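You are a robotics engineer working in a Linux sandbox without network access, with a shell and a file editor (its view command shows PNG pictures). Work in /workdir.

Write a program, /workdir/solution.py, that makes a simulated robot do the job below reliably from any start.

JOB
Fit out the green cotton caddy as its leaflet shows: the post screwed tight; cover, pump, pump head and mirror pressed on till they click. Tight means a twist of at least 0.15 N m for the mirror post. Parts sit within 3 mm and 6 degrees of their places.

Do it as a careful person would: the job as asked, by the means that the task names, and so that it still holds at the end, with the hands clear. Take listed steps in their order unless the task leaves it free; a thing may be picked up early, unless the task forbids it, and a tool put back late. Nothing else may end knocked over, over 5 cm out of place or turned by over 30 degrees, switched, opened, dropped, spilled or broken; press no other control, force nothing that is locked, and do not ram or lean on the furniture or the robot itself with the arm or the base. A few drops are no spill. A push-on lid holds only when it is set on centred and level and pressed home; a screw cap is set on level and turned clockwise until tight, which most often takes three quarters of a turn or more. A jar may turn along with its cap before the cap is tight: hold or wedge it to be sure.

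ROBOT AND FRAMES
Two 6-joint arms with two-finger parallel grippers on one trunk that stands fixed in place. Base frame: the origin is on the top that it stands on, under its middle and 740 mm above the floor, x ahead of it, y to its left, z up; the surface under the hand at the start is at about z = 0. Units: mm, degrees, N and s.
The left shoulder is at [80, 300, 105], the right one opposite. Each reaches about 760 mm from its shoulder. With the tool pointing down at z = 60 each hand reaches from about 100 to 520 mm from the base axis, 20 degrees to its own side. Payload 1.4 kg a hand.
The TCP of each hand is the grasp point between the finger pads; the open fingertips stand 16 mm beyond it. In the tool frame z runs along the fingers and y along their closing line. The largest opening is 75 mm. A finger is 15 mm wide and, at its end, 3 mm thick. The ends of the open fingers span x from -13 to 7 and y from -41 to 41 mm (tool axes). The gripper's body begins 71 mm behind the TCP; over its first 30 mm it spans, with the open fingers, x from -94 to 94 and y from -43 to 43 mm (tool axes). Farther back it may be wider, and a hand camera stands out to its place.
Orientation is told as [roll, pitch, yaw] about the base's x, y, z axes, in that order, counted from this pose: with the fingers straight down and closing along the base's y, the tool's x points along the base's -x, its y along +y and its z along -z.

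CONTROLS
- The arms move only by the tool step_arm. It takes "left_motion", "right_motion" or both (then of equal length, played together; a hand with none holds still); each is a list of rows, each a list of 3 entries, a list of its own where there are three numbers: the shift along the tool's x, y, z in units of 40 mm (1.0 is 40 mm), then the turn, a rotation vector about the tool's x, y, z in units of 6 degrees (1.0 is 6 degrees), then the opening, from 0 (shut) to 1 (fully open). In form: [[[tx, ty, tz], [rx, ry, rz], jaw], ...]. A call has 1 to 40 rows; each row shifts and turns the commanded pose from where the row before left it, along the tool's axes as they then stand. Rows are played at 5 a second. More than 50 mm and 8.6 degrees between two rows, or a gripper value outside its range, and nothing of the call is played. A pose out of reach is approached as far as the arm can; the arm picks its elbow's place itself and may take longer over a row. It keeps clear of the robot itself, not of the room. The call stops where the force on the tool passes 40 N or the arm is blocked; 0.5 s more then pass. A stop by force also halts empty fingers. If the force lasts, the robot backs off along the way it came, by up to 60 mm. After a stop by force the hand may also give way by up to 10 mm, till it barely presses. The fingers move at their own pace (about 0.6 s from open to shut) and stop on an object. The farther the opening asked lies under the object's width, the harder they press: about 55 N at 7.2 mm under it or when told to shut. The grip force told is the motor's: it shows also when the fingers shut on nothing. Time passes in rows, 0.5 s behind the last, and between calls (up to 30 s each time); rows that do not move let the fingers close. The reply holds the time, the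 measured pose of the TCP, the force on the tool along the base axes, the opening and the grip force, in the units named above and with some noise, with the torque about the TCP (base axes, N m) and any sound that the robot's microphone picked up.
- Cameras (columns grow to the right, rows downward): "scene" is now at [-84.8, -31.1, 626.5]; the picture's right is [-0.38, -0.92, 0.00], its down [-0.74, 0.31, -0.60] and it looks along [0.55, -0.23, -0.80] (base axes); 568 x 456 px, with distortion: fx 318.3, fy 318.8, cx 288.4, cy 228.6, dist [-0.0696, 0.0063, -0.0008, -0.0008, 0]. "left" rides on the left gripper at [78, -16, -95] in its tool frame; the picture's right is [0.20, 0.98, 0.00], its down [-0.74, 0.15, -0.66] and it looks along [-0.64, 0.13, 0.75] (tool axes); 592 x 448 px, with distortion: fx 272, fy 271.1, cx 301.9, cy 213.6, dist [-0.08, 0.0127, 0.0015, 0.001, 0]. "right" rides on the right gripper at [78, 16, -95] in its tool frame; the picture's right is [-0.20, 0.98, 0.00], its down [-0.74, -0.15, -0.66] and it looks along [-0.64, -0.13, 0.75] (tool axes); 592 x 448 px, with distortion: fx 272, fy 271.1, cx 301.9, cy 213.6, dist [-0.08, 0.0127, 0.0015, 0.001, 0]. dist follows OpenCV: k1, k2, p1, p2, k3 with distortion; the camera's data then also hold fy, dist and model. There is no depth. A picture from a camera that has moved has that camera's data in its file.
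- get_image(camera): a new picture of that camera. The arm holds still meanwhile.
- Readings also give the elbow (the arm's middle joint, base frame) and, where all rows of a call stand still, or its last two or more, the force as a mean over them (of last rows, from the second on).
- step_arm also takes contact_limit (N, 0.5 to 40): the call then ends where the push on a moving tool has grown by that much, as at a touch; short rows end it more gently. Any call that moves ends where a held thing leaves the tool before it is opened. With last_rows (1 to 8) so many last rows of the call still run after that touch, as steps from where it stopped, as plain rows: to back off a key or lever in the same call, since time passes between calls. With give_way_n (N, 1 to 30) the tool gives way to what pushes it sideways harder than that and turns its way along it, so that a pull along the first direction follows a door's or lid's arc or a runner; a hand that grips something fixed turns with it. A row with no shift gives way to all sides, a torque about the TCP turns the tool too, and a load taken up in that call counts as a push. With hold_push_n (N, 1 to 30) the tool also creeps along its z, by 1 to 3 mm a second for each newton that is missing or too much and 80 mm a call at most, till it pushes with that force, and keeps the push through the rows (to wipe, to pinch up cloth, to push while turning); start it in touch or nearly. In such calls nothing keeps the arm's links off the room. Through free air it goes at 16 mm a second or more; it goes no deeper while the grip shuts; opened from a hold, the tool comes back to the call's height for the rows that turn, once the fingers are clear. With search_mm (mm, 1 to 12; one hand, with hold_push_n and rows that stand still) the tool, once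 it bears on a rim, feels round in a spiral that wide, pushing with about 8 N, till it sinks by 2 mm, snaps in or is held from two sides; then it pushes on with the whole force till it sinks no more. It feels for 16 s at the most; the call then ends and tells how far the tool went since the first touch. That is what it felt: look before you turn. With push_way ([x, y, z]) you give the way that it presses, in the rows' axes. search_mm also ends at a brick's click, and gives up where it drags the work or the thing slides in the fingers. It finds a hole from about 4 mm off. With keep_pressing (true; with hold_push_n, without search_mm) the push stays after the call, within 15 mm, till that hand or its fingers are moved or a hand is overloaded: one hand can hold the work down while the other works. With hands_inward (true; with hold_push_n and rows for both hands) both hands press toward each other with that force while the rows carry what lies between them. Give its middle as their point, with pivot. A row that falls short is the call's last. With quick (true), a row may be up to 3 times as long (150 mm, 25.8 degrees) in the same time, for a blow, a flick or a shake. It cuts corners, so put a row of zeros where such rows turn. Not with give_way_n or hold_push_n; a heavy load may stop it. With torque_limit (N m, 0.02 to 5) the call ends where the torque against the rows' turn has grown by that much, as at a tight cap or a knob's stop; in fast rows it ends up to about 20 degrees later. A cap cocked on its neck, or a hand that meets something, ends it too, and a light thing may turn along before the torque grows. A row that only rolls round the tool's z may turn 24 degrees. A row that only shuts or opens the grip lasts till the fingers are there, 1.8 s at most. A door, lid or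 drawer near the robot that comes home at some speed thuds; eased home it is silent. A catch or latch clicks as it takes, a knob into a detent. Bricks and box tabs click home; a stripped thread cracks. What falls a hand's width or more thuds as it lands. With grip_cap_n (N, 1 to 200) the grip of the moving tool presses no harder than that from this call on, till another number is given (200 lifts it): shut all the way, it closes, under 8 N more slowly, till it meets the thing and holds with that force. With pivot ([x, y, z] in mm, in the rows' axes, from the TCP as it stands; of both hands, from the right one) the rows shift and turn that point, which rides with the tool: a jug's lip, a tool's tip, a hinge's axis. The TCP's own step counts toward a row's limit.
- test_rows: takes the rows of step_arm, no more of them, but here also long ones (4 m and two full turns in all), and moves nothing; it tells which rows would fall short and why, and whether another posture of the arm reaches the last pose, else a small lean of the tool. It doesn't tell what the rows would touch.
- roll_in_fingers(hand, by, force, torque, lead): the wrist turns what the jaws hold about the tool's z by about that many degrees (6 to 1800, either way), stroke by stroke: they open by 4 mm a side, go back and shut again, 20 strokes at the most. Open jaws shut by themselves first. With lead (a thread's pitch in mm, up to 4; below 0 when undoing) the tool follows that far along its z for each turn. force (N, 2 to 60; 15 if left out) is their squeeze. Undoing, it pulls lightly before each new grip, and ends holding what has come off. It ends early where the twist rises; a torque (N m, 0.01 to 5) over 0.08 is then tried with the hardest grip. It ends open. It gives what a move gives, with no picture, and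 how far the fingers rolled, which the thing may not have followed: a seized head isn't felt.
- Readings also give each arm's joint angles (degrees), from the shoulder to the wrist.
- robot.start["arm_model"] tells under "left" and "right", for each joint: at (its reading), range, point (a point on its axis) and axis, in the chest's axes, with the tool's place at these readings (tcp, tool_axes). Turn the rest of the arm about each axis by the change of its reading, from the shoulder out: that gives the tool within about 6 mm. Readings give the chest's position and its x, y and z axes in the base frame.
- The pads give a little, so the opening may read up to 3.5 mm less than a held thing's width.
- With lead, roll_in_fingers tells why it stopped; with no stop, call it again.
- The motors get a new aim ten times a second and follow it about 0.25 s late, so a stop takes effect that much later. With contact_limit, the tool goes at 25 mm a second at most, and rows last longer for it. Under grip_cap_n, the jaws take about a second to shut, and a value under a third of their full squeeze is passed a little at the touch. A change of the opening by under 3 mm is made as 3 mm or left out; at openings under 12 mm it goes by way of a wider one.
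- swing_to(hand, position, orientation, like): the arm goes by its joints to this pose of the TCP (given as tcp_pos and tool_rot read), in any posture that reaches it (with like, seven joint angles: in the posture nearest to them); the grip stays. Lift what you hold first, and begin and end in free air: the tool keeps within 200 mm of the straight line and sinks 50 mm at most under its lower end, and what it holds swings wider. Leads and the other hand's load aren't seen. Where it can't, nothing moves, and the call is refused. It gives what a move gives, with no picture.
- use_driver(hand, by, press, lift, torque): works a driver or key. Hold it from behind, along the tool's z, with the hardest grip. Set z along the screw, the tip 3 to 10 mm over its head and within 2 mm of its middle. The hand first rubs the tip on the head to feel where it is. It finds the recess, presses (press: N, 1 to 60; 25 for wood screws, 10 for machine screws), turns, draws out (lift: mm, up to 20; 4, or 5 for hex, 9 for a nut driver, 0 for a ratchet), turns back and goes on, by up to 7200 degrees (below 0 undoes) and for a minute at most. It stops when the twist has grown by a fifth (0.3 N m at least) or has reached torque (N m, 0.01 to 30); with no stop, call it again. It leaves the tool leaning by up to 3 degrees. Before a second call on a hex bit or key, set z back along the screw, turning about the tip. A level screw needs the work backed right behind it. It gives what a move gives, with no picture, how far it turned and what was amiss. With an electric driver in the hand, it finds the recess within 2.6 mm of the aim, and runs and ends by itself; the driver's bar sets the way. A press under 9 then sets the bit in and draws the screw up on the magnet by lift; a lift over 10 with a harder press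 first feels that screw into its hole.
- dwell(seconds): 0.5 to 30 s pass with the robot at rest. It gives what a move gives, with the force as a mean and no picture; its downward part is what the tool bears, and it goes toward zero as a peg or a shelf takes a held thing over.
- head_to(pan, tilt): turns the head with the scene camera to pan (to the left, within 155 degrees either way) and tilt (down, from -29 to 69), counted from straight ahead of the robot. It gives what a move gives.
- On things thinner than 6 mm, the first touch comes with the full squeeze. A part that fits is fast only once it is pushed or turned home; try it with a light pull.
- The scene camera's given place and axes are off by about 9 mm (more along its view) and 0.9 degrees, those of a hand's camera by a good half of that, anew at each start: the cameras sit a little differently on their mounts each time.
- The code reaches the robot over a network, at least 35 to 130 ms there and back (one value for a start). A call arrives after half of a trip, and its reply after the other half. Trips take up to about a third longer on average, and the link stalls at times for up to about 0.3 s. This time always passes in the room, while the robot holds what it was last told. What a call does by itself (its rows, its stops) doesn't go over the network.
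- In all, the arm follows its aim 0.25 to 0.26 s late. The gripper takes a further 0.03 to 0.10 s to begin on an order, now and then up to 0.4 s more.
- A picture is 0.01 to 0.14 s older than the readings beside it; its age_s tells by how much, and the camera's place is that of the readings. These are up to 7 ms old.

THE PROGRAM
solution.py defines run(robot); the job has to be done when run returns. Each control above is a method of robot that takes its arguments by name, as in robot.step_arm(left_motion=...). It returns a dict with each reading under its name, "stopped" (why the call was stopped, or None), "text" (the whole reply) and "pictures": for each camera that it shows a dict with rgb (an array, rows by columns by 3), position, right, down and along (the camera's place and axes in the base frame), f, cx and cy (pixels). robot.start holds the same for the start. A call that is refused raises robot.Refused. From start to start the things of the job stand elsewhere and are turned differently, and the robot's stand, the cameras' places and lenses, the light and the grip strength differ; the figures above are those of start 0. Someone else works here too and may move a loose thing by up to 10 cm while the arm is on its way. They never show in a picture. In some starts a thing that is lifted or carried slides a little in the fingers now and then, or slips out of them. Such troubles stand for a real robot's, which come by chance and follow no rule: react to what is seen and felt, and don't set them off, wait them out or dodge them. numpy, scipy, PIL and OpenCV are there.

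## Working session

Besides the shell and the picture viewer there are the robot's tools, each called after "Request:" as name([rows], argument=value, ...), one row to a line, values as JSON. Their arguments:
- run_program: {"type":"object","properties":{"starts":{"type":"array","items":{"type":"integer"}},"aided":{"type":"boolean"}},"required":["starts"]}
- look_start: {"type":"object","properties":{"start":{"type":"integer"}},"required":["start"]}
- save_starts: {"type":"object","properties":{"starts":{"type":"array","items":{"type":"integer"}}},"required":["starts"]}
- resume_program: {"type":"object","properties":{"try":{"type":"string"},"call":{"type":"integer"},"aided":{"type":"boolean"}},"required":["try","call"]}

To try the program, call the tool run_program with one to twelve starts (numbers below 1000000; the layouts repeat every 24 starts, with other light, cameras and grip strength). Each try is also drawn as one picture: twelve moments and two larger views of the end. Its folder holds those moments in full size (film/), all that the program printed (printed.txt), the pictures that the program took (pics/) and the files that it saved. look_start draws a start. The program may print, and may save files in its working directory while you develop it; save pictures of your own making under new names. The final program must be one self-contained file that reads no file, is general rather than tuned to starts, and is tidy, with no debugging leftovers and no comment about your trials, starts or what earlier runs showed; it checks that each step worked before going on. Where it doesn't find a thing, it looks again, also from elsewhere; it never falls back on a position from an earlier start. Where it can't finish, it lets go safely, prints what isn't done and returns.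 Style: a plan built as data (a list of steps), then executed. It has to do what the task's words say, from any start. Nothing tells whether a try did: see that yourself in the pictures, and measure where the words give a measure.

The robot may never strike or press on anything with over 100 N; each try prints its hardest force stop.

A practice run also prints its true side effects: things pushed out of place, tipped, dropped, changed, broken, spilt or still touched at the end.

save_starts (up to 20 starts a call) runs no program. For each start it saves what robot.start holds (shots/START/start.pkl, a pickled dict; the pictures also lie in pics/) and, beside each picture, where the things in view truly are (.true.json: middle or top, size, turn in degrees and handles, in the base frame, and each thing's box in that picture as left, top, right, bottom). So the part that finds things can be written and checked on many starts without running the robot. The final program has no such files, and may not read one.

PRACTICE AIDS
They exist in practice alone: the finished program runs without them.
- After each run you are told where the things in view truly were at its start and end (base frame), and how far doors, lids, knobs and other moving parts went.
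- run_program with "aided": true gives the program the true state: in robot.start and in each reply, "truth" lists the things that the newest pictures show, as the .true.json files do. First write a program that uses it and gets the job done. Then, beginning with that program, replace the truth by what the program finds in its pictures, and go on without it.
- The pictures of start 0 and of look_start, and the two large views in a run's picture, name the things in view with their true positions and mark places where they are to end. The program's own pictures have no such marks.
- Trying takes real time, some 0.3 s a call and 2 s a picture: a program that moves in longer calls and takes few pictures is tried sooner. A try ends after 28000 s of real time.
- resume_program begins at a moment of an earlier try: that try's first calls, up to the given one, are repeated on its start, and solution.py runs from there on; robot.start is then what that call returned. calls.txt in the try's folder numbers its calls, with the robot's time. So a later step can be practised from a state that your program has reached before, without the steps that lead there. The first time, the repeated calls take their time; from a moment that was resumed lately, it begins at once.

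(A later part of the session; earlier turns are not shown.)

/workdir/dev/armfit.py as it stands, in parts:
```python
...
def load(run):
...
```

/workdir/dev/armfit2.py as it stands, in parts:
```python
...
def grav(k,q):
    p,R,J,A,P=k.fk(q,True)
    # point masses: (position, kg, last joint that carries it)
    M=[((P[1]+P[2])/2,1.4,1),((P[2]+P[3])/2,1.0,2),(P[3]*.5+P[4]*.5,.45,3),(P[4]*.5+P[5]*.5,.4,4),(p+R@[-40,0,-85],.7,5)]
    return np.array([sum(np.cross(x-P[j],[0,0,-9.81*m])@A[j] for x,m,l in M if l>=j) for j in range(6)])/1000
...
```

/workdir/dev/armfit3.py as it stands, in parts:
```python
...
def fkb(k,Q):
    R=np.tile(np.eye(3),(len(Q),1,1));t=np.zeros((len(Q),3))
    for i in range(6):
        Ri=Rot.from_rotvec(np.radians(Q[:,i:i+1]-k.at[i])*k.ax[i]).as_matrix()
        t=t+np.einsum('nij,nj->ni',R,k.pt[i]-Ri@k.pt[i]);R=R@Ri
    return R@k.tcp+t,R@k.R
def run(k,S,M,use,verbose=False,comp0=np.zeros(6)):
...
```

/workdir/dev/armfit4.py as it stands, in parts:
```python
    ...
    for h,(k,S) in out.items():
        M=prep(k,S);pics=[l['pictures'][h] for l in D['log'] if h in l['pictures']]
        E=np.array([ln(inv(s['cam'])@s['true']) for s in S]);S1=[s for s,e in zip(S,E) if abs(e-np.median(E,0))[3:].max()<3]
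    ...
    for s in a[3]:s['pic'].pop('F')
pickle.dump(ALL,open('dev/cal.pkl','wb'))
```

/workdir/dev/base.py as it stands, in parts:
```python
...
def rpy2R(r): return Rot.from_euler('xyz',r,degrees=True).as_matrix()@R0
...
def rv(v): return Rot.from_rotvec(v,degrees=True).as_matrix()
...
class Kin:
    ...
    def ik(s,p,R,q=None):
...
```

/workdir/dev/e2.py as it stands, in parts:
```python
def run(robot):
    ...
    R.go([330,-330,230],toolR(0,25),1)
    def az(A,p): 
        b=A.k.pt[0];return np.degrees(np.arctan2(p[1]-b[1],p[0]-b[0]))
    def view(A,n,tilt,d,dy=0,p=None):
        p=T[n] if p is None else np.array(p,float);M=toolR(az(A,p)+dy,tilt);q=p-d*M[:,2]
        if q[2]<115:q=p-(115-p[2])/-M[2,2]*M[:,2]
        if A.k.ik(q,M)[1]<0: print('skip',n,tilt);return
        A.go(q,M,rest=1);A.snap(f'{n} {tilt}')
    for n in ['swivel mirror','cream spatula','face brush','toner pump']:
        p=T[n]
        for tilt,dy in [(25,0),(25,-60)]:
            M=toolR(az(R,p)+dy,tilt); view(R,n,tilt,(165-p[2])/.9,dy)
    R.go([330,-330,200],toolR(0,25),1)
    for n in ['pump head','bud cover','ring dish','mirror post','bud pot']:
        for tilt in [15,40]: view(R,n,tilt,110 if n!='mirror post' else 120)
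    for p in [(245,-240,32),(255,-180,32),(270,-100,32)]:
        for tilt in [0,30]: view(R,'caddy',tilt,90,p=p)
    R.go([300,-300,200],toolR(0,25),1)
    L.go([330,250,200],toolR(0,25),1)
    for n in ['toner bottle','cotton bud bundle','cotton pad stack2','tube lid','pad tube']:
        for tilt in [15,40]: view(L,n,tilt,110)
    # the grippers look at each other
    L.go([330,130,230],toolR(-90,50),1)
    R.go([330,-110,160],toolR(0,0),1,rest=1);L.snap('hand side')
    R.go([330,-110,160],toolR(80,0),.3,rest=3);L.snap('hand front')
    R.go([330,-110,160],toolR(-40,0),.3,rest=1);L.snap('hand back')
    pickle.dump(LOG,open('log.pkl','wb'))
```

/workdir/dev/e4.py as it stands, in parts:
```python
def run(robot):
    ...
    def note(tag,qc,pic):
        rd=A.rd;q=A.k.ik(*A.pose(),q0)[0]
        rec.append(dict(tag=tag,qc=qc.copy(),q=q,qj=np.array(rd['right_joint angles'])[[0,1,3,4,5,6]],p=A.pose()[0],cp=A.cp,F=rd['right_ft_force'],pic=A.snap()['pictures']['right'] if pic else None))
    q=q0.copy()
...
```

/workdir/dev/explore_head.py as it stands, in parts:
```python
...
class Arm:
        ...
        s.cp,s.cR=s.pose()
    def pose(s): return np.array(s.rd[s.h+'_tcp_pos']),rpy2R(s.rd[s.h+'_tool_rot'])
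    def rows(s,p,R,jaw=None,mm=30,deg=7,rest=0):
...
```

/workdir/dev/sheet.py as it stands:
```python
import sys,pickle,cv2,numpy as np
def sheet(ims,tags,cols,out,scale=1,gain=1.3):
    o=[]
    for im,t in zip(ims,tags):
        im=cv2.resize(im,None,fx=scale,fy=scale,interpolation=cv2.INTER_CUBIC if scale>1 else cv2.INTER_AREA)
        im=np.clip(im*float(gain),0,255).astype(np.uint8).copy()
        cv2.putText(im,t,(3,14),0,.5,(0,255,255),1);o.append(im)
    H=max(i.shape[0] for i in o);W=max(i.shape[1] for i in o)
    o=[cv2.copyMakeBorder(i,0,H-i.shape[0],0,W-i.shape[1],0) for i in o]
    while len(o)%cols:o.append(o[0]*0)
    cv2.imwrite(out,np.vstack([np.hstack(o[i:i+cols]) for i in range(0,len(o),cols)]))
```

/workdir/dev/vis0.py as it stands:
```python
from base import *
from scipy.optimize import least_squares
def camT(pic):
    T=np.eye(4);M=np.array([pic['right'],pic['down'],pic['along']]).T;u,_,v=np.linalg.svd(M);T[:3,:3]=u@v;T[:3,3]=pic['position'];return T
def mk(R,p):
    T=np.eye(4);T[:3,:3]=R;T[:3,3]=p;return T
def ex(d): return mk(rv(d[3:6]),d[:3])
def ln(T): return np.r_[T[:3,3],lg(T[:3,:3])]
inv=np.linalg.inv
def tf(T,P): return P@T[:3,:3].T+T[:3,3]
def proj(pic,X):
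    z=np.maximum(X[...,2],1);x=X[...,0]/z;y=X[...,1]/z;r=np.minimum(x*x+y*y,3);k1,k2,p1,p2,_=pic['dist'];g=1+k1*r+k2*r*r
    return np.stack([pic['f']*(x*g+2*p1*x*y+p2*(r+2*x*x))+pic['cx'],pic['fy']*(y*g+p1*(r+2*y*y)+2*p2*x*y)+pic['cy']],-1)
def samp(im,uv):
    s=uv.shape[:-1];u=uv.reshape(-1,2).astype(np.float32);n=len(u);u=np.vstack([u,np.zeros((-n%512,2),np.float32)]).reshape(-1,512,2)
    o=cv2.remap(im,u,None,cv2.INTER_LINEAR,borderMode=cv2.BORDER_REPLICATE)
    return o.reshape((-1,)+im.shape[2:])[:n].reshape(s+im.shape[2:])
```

View /workdir/v/a.png

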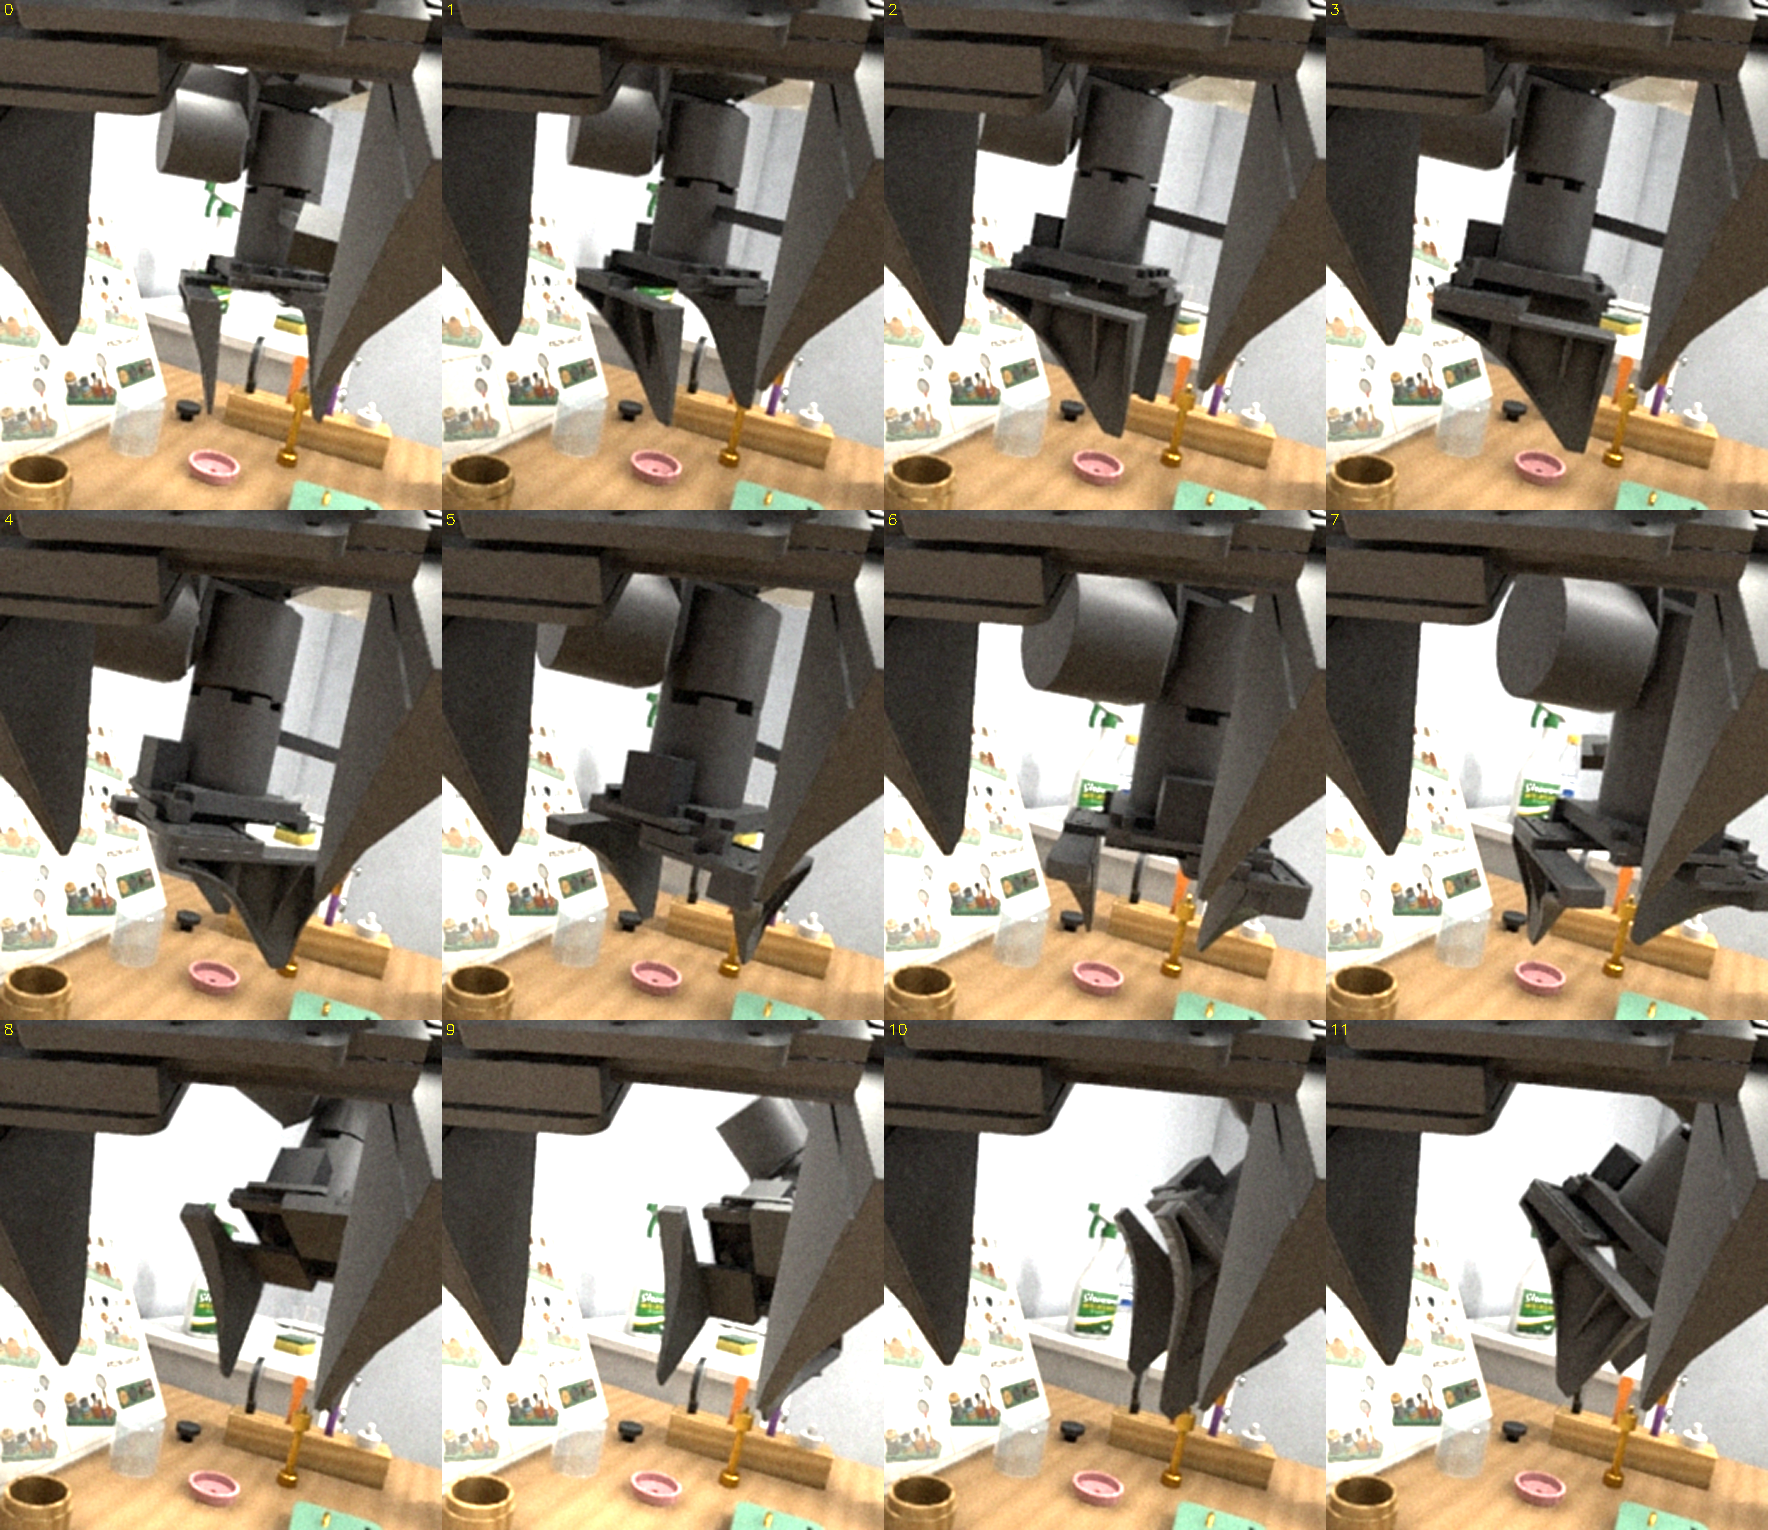

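View /workdir/v/b.png

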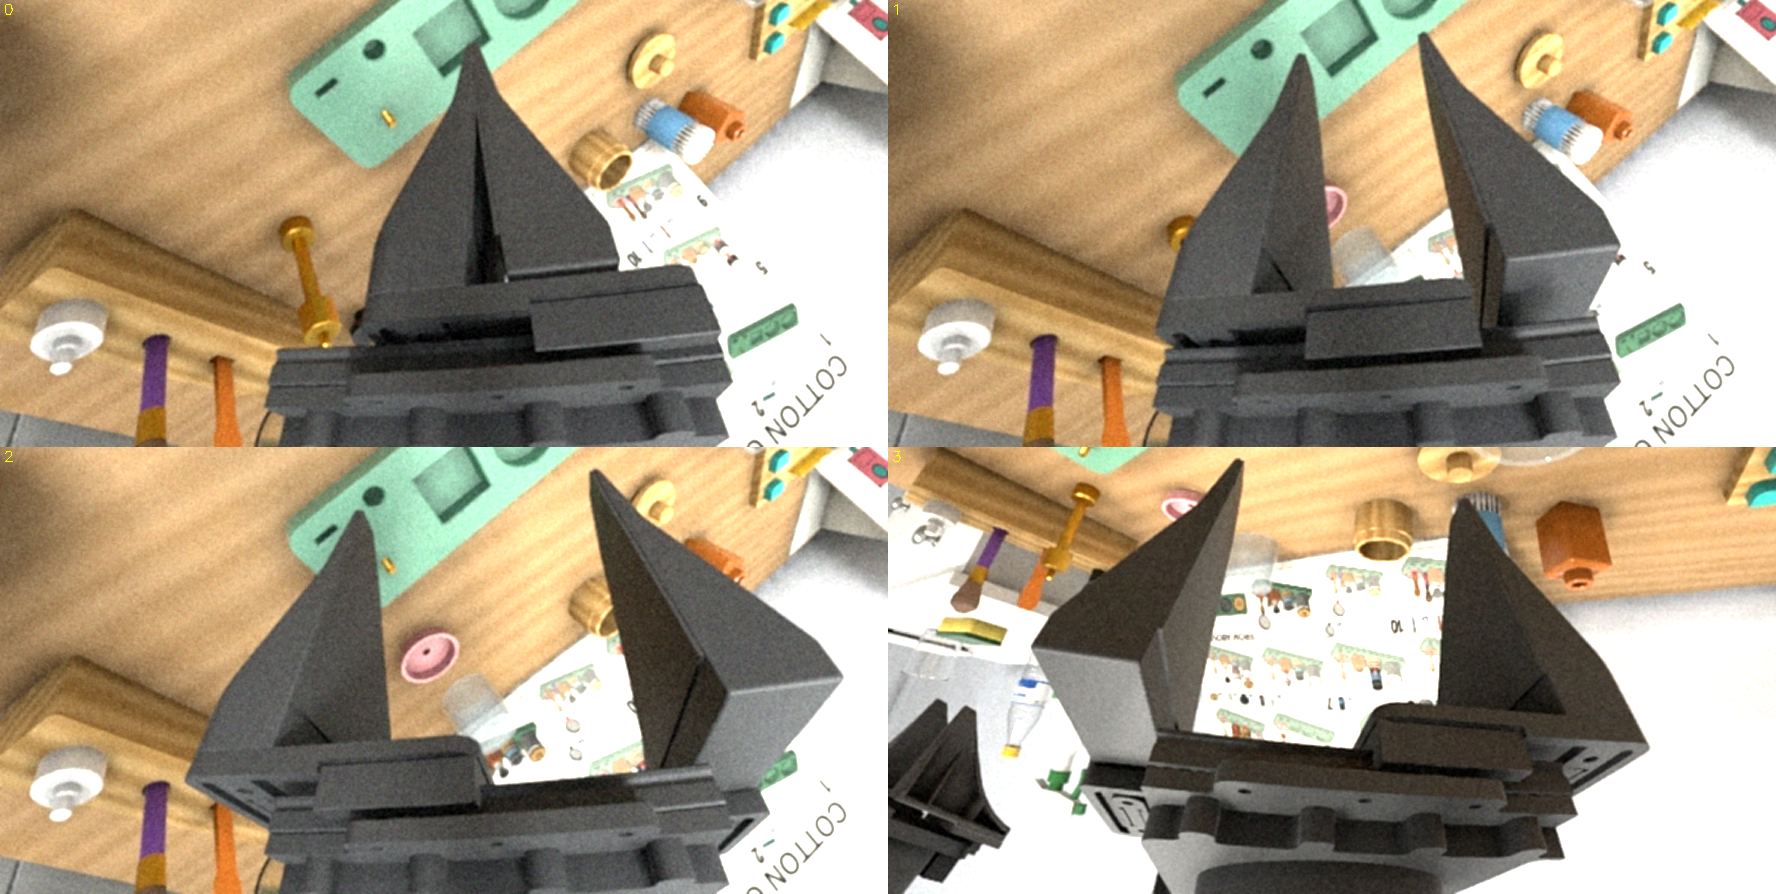

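```bash
cd /workdir; cat > dev/carve.py <<'E'
from armfit3 import *
from sheet import sheet
import io,contextlib
comp0=np.array([0,.04,0,.3,.9,.2])
def predict(k,S,M,o):
    Q=np.array([s['qq'] for s in S]);G=np.array([s['g'] for s in S]);B=rv([*o['tilt'],0])
    p,R=fkb(k,Q+o['off']+comp0*G);p=(p-k.pt[0])@B.T+k.pt[0]+np.r_[o['xy'],o['z']];R=B@R
    return [mk(a,b) for a,b in zip(R,p)],M@ex(o['mount'])
ALL=pickle.load(open('dev/cal.pkl','rb'));D=pickle.load(open('runs/007_start3/log.pkl','rb'));mod={}
for rn,h,k,S,M,W in ALL:
    if rn.endswith('007_start3'): mod[h]=(k,M,run(k,S,M,['off','mount','xy','z','tilt'],1,comp0)[0])
def tool(h,rd):
    k,M,o=mod[h];q=k.ik(np.array(rd[h+'_tcp_pos']),rpy2R(rd[h+'_tool_rot']),np.array(rd[h+'_joint angles'])[[0,1,3,4,5,6]])[0]
    T,MM=predict(k,[dict(qq=q,g=grav(k,q))],M,o);return T[0],MM
G=[e for e in D['ex'] if e['tag']=='grip']
Tl,Ml=tool('left',[l for l in [G[0]['rd']]][0]);CL=Tl@Ml
xs=np.arange(-110,100,1.);ys=np.arange(-80,80,1.);zs=np.arange(-125,30,1.)
V=np.stack(np.meshgrid(xs,ys,zs,indexing='ij'),-1).reshape(-1,3).astype(np.float32);idx=np.arange(len(V))
def dark(pic):
    im=cv2.GaussianBlur(pic['rgb'].astype(np.float32),(0,0),.8);return ((im.max(2)<68)&(im.max(2)-im.min(2)<22)|(im.max(2)<45)).astype(np.float32)
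cnt=np.zeros(len(V),np.uint8)
for g in G:
    Tr,Mr=tool('right',g['rd']);pic=g['pictures']['left'];uv=proj(pic,tf((inv(CL)@Tr).astype(np.float32),V));m=cv2.morphologyEx(dark(pic),cv2.MORPH_CLOSE,np.ones((5,5)))
    u=np.clip(uv.round().astype(int),0,[591,447]);cnt+=(m[u[:,1],u[:,0]]<.5)
J=[e for e in D['ex'] if e['tag']=='jaw'][3];pic=J['pictures']['right'];X=tf(inv(Mr),V);uv=proj(pic,X);u=np.clip(uv.round().astype(int),0,[591,447]);m=dark(pic)
own=(m[u[:,1],u[:,0]]<.5)&(V[:,2]>-55)&(V[:,0]<40)
O=((cnt<1)&~own).reshape(len(xs),len(ys),len(zs))
print('mount',ln(Mr))
for z in list(range(20,-10,-2))+list(range(-10,-100,-6)):
    s=O[:,:,list(zs).index(z)];o=f'{z:4d}'
    for sg in(-1,1):
        i,j=np.nonzero(s&(ys*sg>20))
        if len(i):o+=f'   x {xs[i].min():.0f}..{xs[i].max():.0f} y {ys[j].min():.0f}..{ys[j].max():.0f}'
    print(o)
ims=[(O.sum(a).T*6).clip(0,255).astype(np.uint8) for a in(0,1)]+[O[:,:,list(zs).index(z)].T.astype(np.uint8)*255 for z in(0,-15,-30,-45)]
sheet([cv2.cvtColor(i,cv2.COLOR_GRAY2BGR) for i in ims],['']*6,3,'v/a.png',2.5,1)
E
python3 dev/carve.py
```

```text
   ['xy', 'z', 'tilt'] sd [0.33 0.45 0.25 0.07 0.17 0.08] cost 9.4
        off [ 0.51  0.22  0.45  3.82  1.19 -0.28] mount [-5.92  3.12 -1.83  0.57 -0.38 -0.01] xy [17.17  0.18] z [-4.81] tilt [ 0.69 -0.62]
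   ['xy', 'z', 'tilt'] sd [0.29 0.61 0.43 0.1  0.17 0.09] cost 14.6
        off [-0.62 -0.44  0.89  3.19 -1.91 -0.65] mount [-3.49  9.21 -4.64  0.59 -0.23  0.04] xy [17.8   1.95] z [-3.42] tilt [ 0.27 -0.49]
mount [ 77.79  10.23 -97.75 -28.8  -36.04  97.09]
  20
  18
  16
  14   x -1..-1 y 39..39
  12   x -4..4 y -41..-39   x -7..3 y 39..40
  10   x -7..4 y -42..-38   x -9..4 y 38..41
   8   x -9..5 y -43..-38   x -11..4 y 38..41
   6   x -11..6 y -44..-38   x -13..4 y 37..41
   4   x -12..6 y -45..-38   x -14..5 y 37..42
   2   x -14..7 y -47..-38   x -16..4 y 37..42
   0   x -17..6 y -46..-38   x -18..4 y 37..43
  -2   x -19..6 y -47..-38   x -19..5 y 37..44
  -4   x -21..6 y -48..-38   x -20..4 y 37..44
  -6   x -23..7 y -48..-38   x -23..4 y 37..44
  -8   x -24..6 y -48..-38   x -27..4 y 36..45
 -10   x -26..7 y -49..-38   x -28..4 y 36..46
 -16   x -33..9 y -50..-38   x -34..5 y 36..49
 -22   x -38..7 y -52..-38   x -39..6 y 35..50
 -28   x -44..6 y -55..-38   x -46..8 y 35..57
 -34   x -51..6 y -61..-38   x -56..8 y 36..58
 -40   x -59..7 y -64..-38   x -63..9 y 36..58
 -46   x -69..8 y -66..-37   x -79..9 y 26..60
 -52   x -88..7 y -68..-28   x -91..7 y 30..63
 -58   x -92..7 y -70..-21   x -96..7 y 31..65
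 -64   x -88..7 y -64..-21   x -98..4 y 21..67
 -70   x -83..9 y -61..-21   x -95..-5 y 21..63
 -76   x -89..6 y -59..-21   x -94..3 y 21..67
 -82   x -91..1 y -42..-21   x -91..2 y 21..54
 -88   x -84..-20 y -41..-21   x -76..-3 y 21..52
 -94   x -79..-25 y -38..-21   x -74..-25 y 21..28
```

View /workdir/v/a.png

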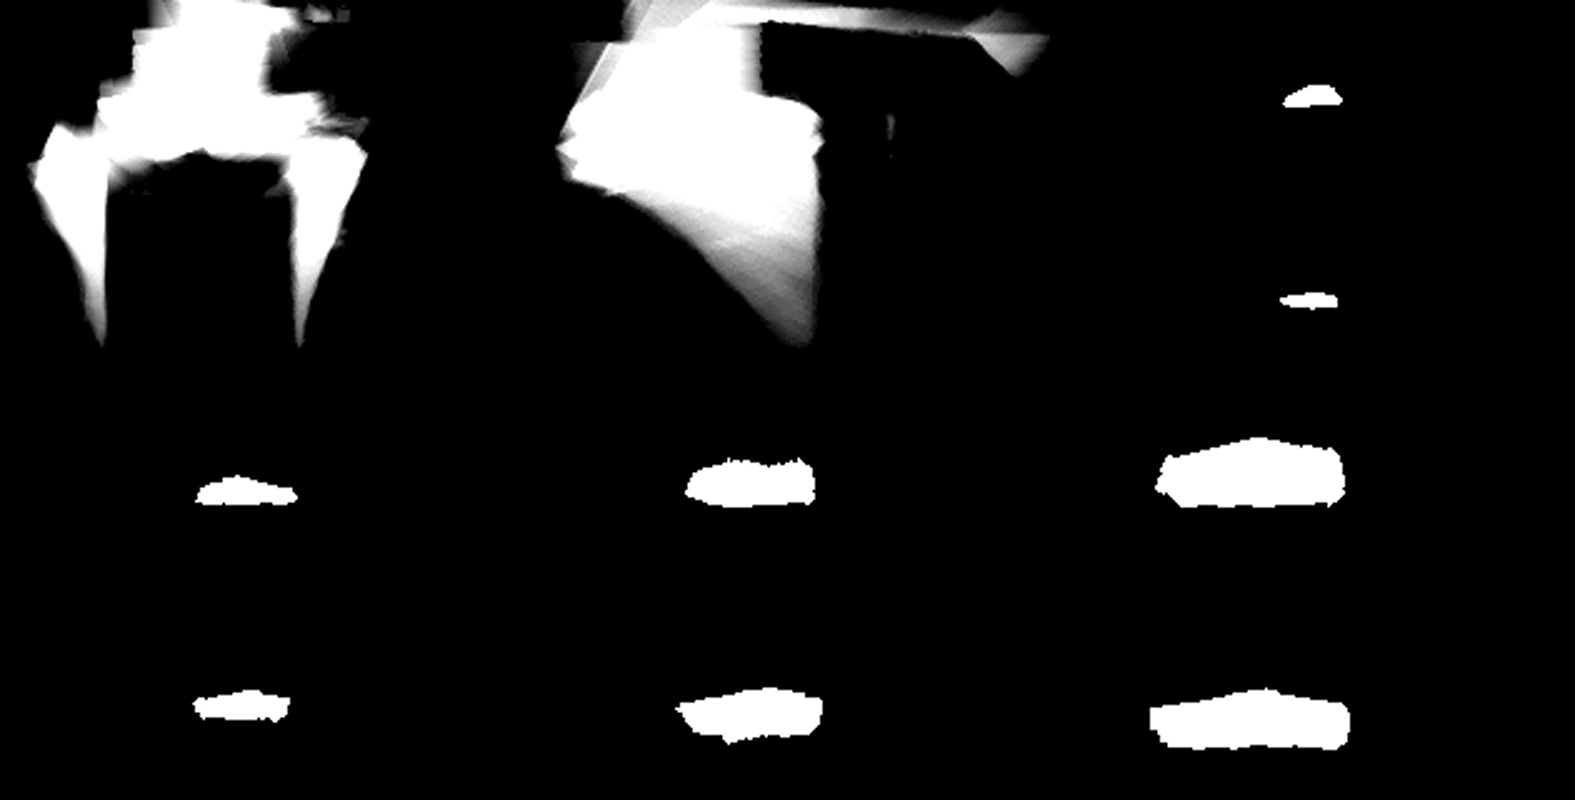

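```bash
cd /workdir; cat > dev/fing.py <<'E'
from armfit3 import *
from sheet import sheet
import io,contextlib
comp0=np.array([0,.04,0,.3,.9,.2])
ALL=pickle.load(open('dev/cal.pkl','rb'));I=[]
for rn,h,k,S,M,W in ALL:
    with contextlib.redirect_stdout(io.StringIO()):o=run(k,S,M,['off','mount','xy','z','tilt'],1,comp0)[0]
    pic=dict(S[0]['pic']);pic['Y']=np.mean([s['pic']['rgb'].astype(np.float32).mean(2) for s in S],0)
    D=pickle.load(open(rn+'/log.pkl','rb'));views=[(pic,75.)]
    for e in D.get('ex',[]):
        if e['tag']=='jaw' and h in e['pictures'] and e['rd'][h+'_width']<70:
            p=e['pictures'][h];p['Y']=cv2.GaussianBlur(p['rgb'].astype(np.float32).mean(2),(0,0),.7);views.append((p,e['rd'][h+'_width']))
    I.append(dict(n=rn[-6:]+h,M=M@ex(o['mount']),M0=M,views=views,d=np.zeros(6)))
g=dict(t12=3.5,t0=6.,t10=8.,t20=14.,t40=23.,b12=-6.,b0=-17.,b25=-41.,tx=0.,r25=0.)
def curves(g,w):
    P=[];T=[];N=[]
    for s in(1,-1):
        z=np.arange(12,-41,-2.);t=np.interp(-z,[-12,0,10,20,40],[g['t12'],g['t0'],g['t10'],g['t20'],g['t40']]);A=np.c_[z*0+6.5,s*(w/2+t),z]
        z=np.arange(12,-26,-2.);B=np.c_[np.interp(-z,[-12,0,25],[g['b12'],g['b0'],g['b25']]),s*(w/2+0*z),z]
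        C=np.array([[g['tx'],s*(w/2+y),16] for y in(1.,1.5,2.)])
        for X,n in((A,[0,s,0]),(B,[0,-s,0]),(C,[0,0,1])):P.append(X);T.append(np.gradient(X,axis=0));N.append(np.tile(n,(len(X),1)))
    return np.vstack(P),np.vstack(T),np.vstack(N)
def meas(pic,Ti,P,T,N,reach):
    uv=proj(pic,tf(Ti,P));t=proj(pic,tf(Ti,P+T*.1))-uv;t/=np.linalg.norm(t,axis=1)[:,None];n=t[:,::-1]*[1,-1];n*=np.sign(((proj(pic,tf(Ti,P+N*.5))-uv)*n).sum(1))[:,None]
    s=np.arange(-reach-1,reach+1.01,.5);S=samp(pic['Y'],uv[:,None]+s[None,:,None]*n[:,None]);D=S[:,2:]-S[:,:-2];s=s[1:-1]
    i=np.argmax(D[:,1:-1],1)+1;r=np.arange(len(P));a,b,c=D[r,i-1],D[r,i],D[r,i+1];off=s[i]+.5*np.clip(.5*(a-c)/np.minimum(a-2*b+c,-1e-6),-1,1)
    return uv+off[:,None]*n,n,(b>6)&(b>=a)&(b>=c)
keys=list(g)
for reach in(10,6,4,3,3,2):
    Ms=[[meas(p,inv(ex(i['d'])@i['M']),*curves(g,w),reach) for p,w in i['views']] for i in I]
    def res(x):
        gg=dict(zip(keys,x));r=[]
        for j,(i,m) in enumerate(zip(I,Ms)):
            d=x[len(keys)+6*j:][:6]
            for (p,w),(q,n,ok) in zip(i['views'],m):
                P,T,N=curves(gg,w);ok=ok&((w>70)|(abs(N[:,1]*np.sign(P[:,1])+1)>.5))
                r.append(((proj(p,tf(inv(ex(d)@i['M']),P))-q)*n).sum(1)*ok*(1 if w>70 else .5))
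            r.append(d[3:]*[3,3,1])
        return np.concatenate(r)
    f=least_squares(res,np.r_[list(g.values()),np.concatenate([i['d'] for i in I])],loss='soft_l1',f_scale=.3,max_nfev=6);g=dict(zip(keys,f.x))
    for j,i in enumerate(I):i['d']=f.x[len(keys)+6*j:][:6]
    print(reach,np.median(abs(f.fun[f.fun!=0])))
print({k:round(float(v),2) for k,v in g.items()})
for i in I:print(i['n'],i['d'],(ex(i['d'])@i['M'])[:3,3],i['M'][:3,3])
ims=[]
for i in I[:2]:
  for p,w in i['views'][:1]+i['views'][2:3]:
    im=cv2.cvtColor(cv2.resize(p['Y'][130:330,170:430],None,fx=3,fy=3).astype(np.uint8),8)
    for u in proj(p,tf(inv(ex(i['d'])@i['M']),curves(g,w)[0])):cv2.circle(im,tuple(((u+.5-[170,130])*3).astype(int)),1,(0,0,255),-1)
    ims.append(im)
sheet(ims,['']*4,2,'v/a.png',1,1.5)
E
time python3 dev/fing.py
```

```text
10 0.7832318379362634
6 0.3178475164234884
4 0.2382578803139031
3 0.2658527201279932
3 0.2762362177326396
2 0.2737300582465121
{'t12': 2.9, 't0': 5.0, 't10': 6.84, 't20': 10.91, 't40': 19.32, 'b12': -11.02, 'b0': -20.67, 'b25': -37.5, 'tx': 6.68, 'r25': -1993.85}
start0right [-0.67 -0.3   2.25  0.03 -0.02 -0.23] [ 85.44  19.48 -97.67] [ 85.98  20.09 -99.97]
start0left [-0.6  -0.19  2.07  0.04  0.02 -0.3 ] [ 74.16 -14.66 -82.92] [ 74.87 -14.15 -84.95]
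start3right [-0.31 -0.71  4.43 -0.17 -0.03  0.01] [ 77.53   9.24 -93.3 ] [ 77.79  10.23 -97.75]
start3left [ 0.02  0.58  2.52  0.03 -0.01  0.22] [ 75.23 -18.38 -99.77] [  75.13  -19.29 -102.29]
start7right [-0.6  -0.63  2.65 -0.13  0.06  0.2 ] [ 80.17  15.04 -93.81] [ 80.93  15.61 -96.34]
start7left [-0.29  0.25  3.72  0.13  0.01 -0.14] [ 81.2  -18.99 -95.26] [ 81.55 -19.27 -98.92]
start9right [-0.24 -0.29  3.24 -0.11  0.04 -0.08] [ 78.17  11.64 -89.74] [ 78.46  12.22 -92.9 ]
start9left [-0.91  0.41  3.77  0.06  0.05  0.18] [ 79.3  -15.83 -95.33] [ 80.24 -16.59 -99.02]
start2right [-0.27 -0.67  3.86 -0.07  0.03  0.03] [ 83.92  18.23 -94.86] [ 84.24  18.97 -98.66]
start2left [-0.23  0.39  3.09  0.03  0.04  0.05] [ 82.19  -8.57 -94.72] [ 82.49  -9.09 -97.74]
real	0m25.606s
user	0m27.243s
sys	0m0.736s
```

View /workdir/v/a.png

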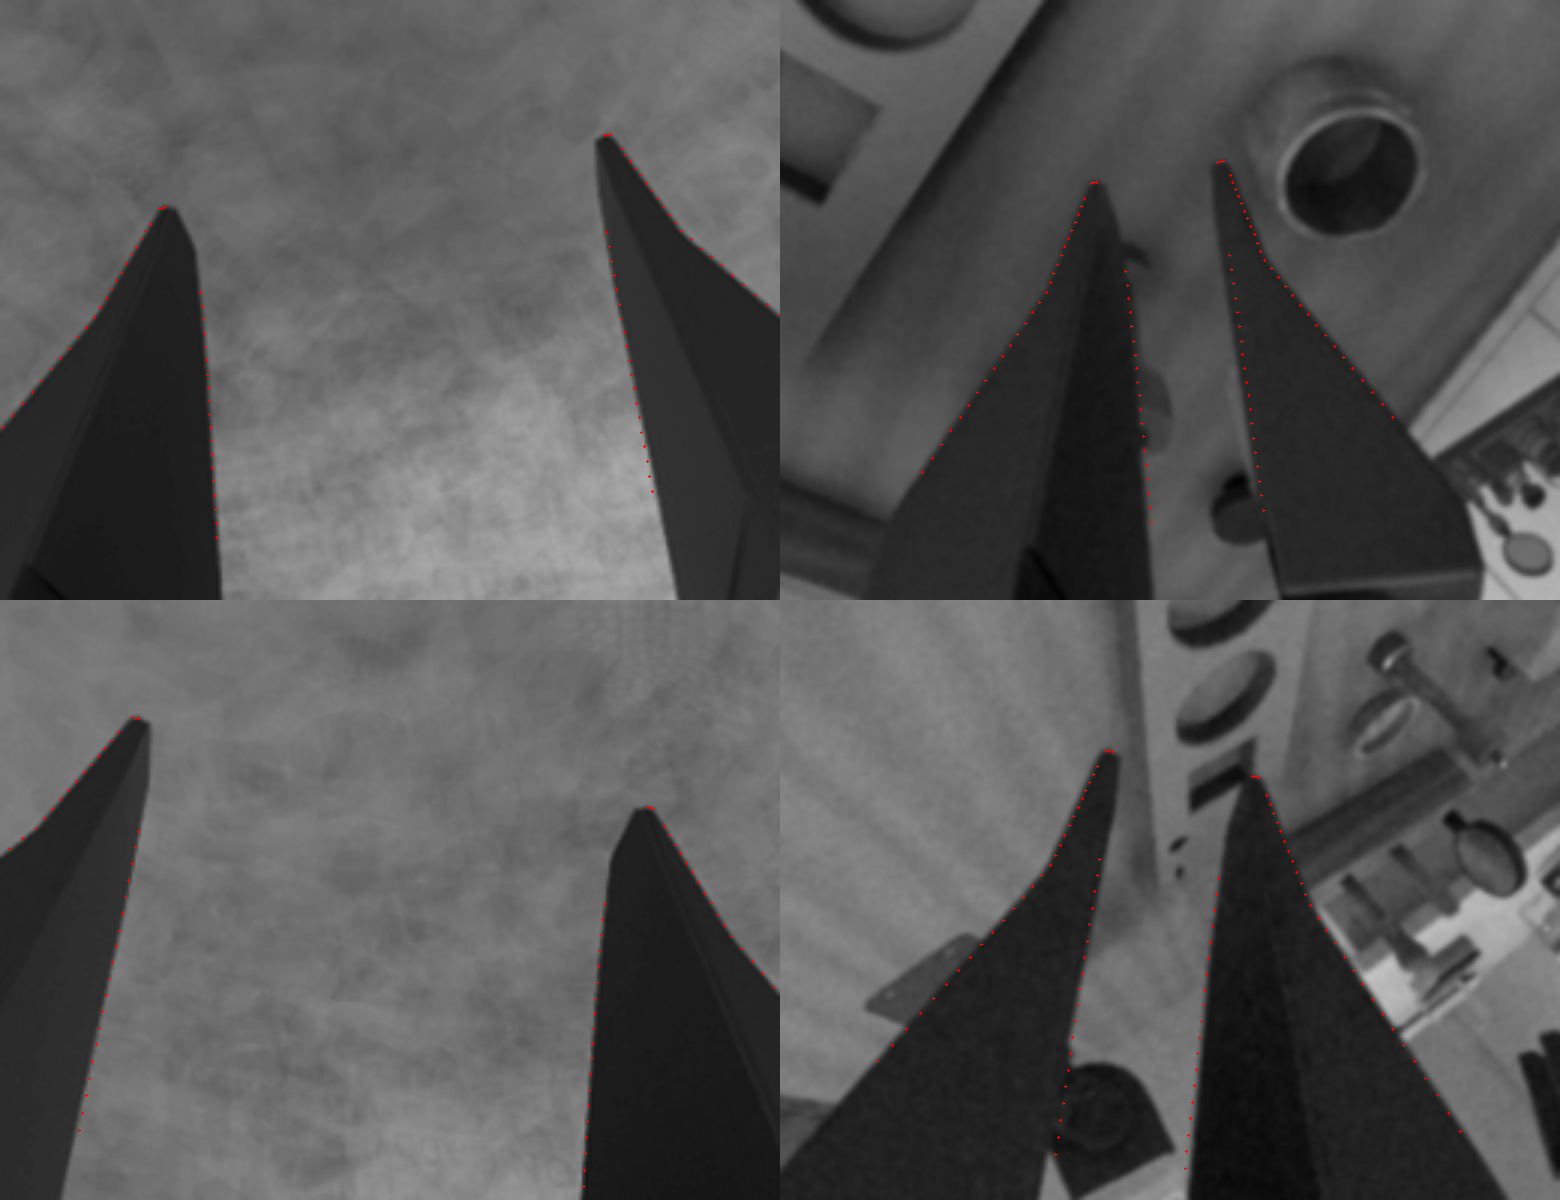

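```bash
cd /workdir; cat > dev/mkviews.py <<'E'
# calibrated views: every hand picture with its modelled camera pose and the truth of its start
from armfit3 import *
import io,contextlib
comp0=np.array([0,.04,0,.3,.9,.2])
ALL=pickle.load(open('dev/cal.pkl','rb'));V=[];mod={}
def cam(key,pic):
    k,M,o=mod[key];T=camT(pic)@inv(M);q=k.ik(T[:3,3],T[:3,:3])[0];B=rv([*o['tilt'],0])
    p,R=fkb(k,(q+o['off']+comp0*grav(k,q))[None]);return mk(B@R[0],(p[0]-k.pt[0])@B.T+k.pt[0]+np.r_[o['xy'],o['z']])@M@ex(o['mount'])
for rn,h,k,S,M,W in ALL:
    with contextlib.redirect_stdout(io.StringIO()):mod[rn[-1],h]=(k,M,run(k,S,M,['off','mount','xy','z','tilt'],1,comp0)[0])
    tr=pickle.load(open(rn+'/log.pkl','rb'))['start']['truth']
    for s in S:
        if s['tag']=='cal':V.append(dict(pic=s['pic'],T=s['true'],truth=tr,start=rn[-1],h=h,tag='cal',M=M@ex(mod[rn[-1],h][2]['mount'])))
    if rn[-1]=='0':tr0=tr
for l in pickle.load(open('runs/004_start0/log.pkl','rb'))[:33]:
    h=list(l['pictures'])[0];V.append(dict(pic=l['pictures'][h],T=cam(('0',h),l['pictures'][h]),truth=tr0,start='0',h=h,tag=l['tag'],M=mod['0',h][1]@ex(mod['0',h][2]['mount'])))
pickle.dump(V,open('dev/views.pkl','wb'))
E
python3 dev/mkviews.py; cat > dev/bill.py <<'E'
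from vis0 import *
from sheet import sheet
V=pickle.load(open('dev/views.pkl','rb'));X=[v for v in V if v['tag']!='cal'];ims=[]
for n,i in [('mirror post',11),('mirror post',23),('face brush',5),('face brush',13),('cream spatula',3),('swivel mirror',9),('swivel mirror',1),('toner pump',19),('pump head',9),('tube lid',32),('toner bottle',25),('bud pot',17),('ring dish',13),('cotton bud bundle',26)]:
    v=X[i];t=[t for t in v['truth'] if t['name']==n][0];c=np.array(t['centre']);c[2]=t['foot_top_z'][0];d=c-v['T'][:3,3];u=np.cross(d,[0,0,1]);u/=np.linalg.norm(u)
    a,z=np.meshgrid(np.arange(-35,35,.25),np.arange(115,-20,-.25))
    im=samp(v['pic']['rgb'][:,:,::-1].copy(),proj(v['pic'],tf(inv(v['T']),c+a[...,None]*u+z[...,None]*[0,0,1])));im=np.clip(im*1.6,0,255).astype(np.uint8).copy()
    for x in range(-30,31,10): im[::4,(x+35)*4]=(255,255,0)
    for y in range(0,111,10): im[(115-y)*4,::4]=(255,255,0);cv2.putText(im,str(y),(0,(115-y)*4),0,.35,(255,255,0))
    ims.append(im)
sheet(ims,['']*14,7,'v/a.png',1,1)
E
python3 dev/bill.py
```

```text
(no output)
```

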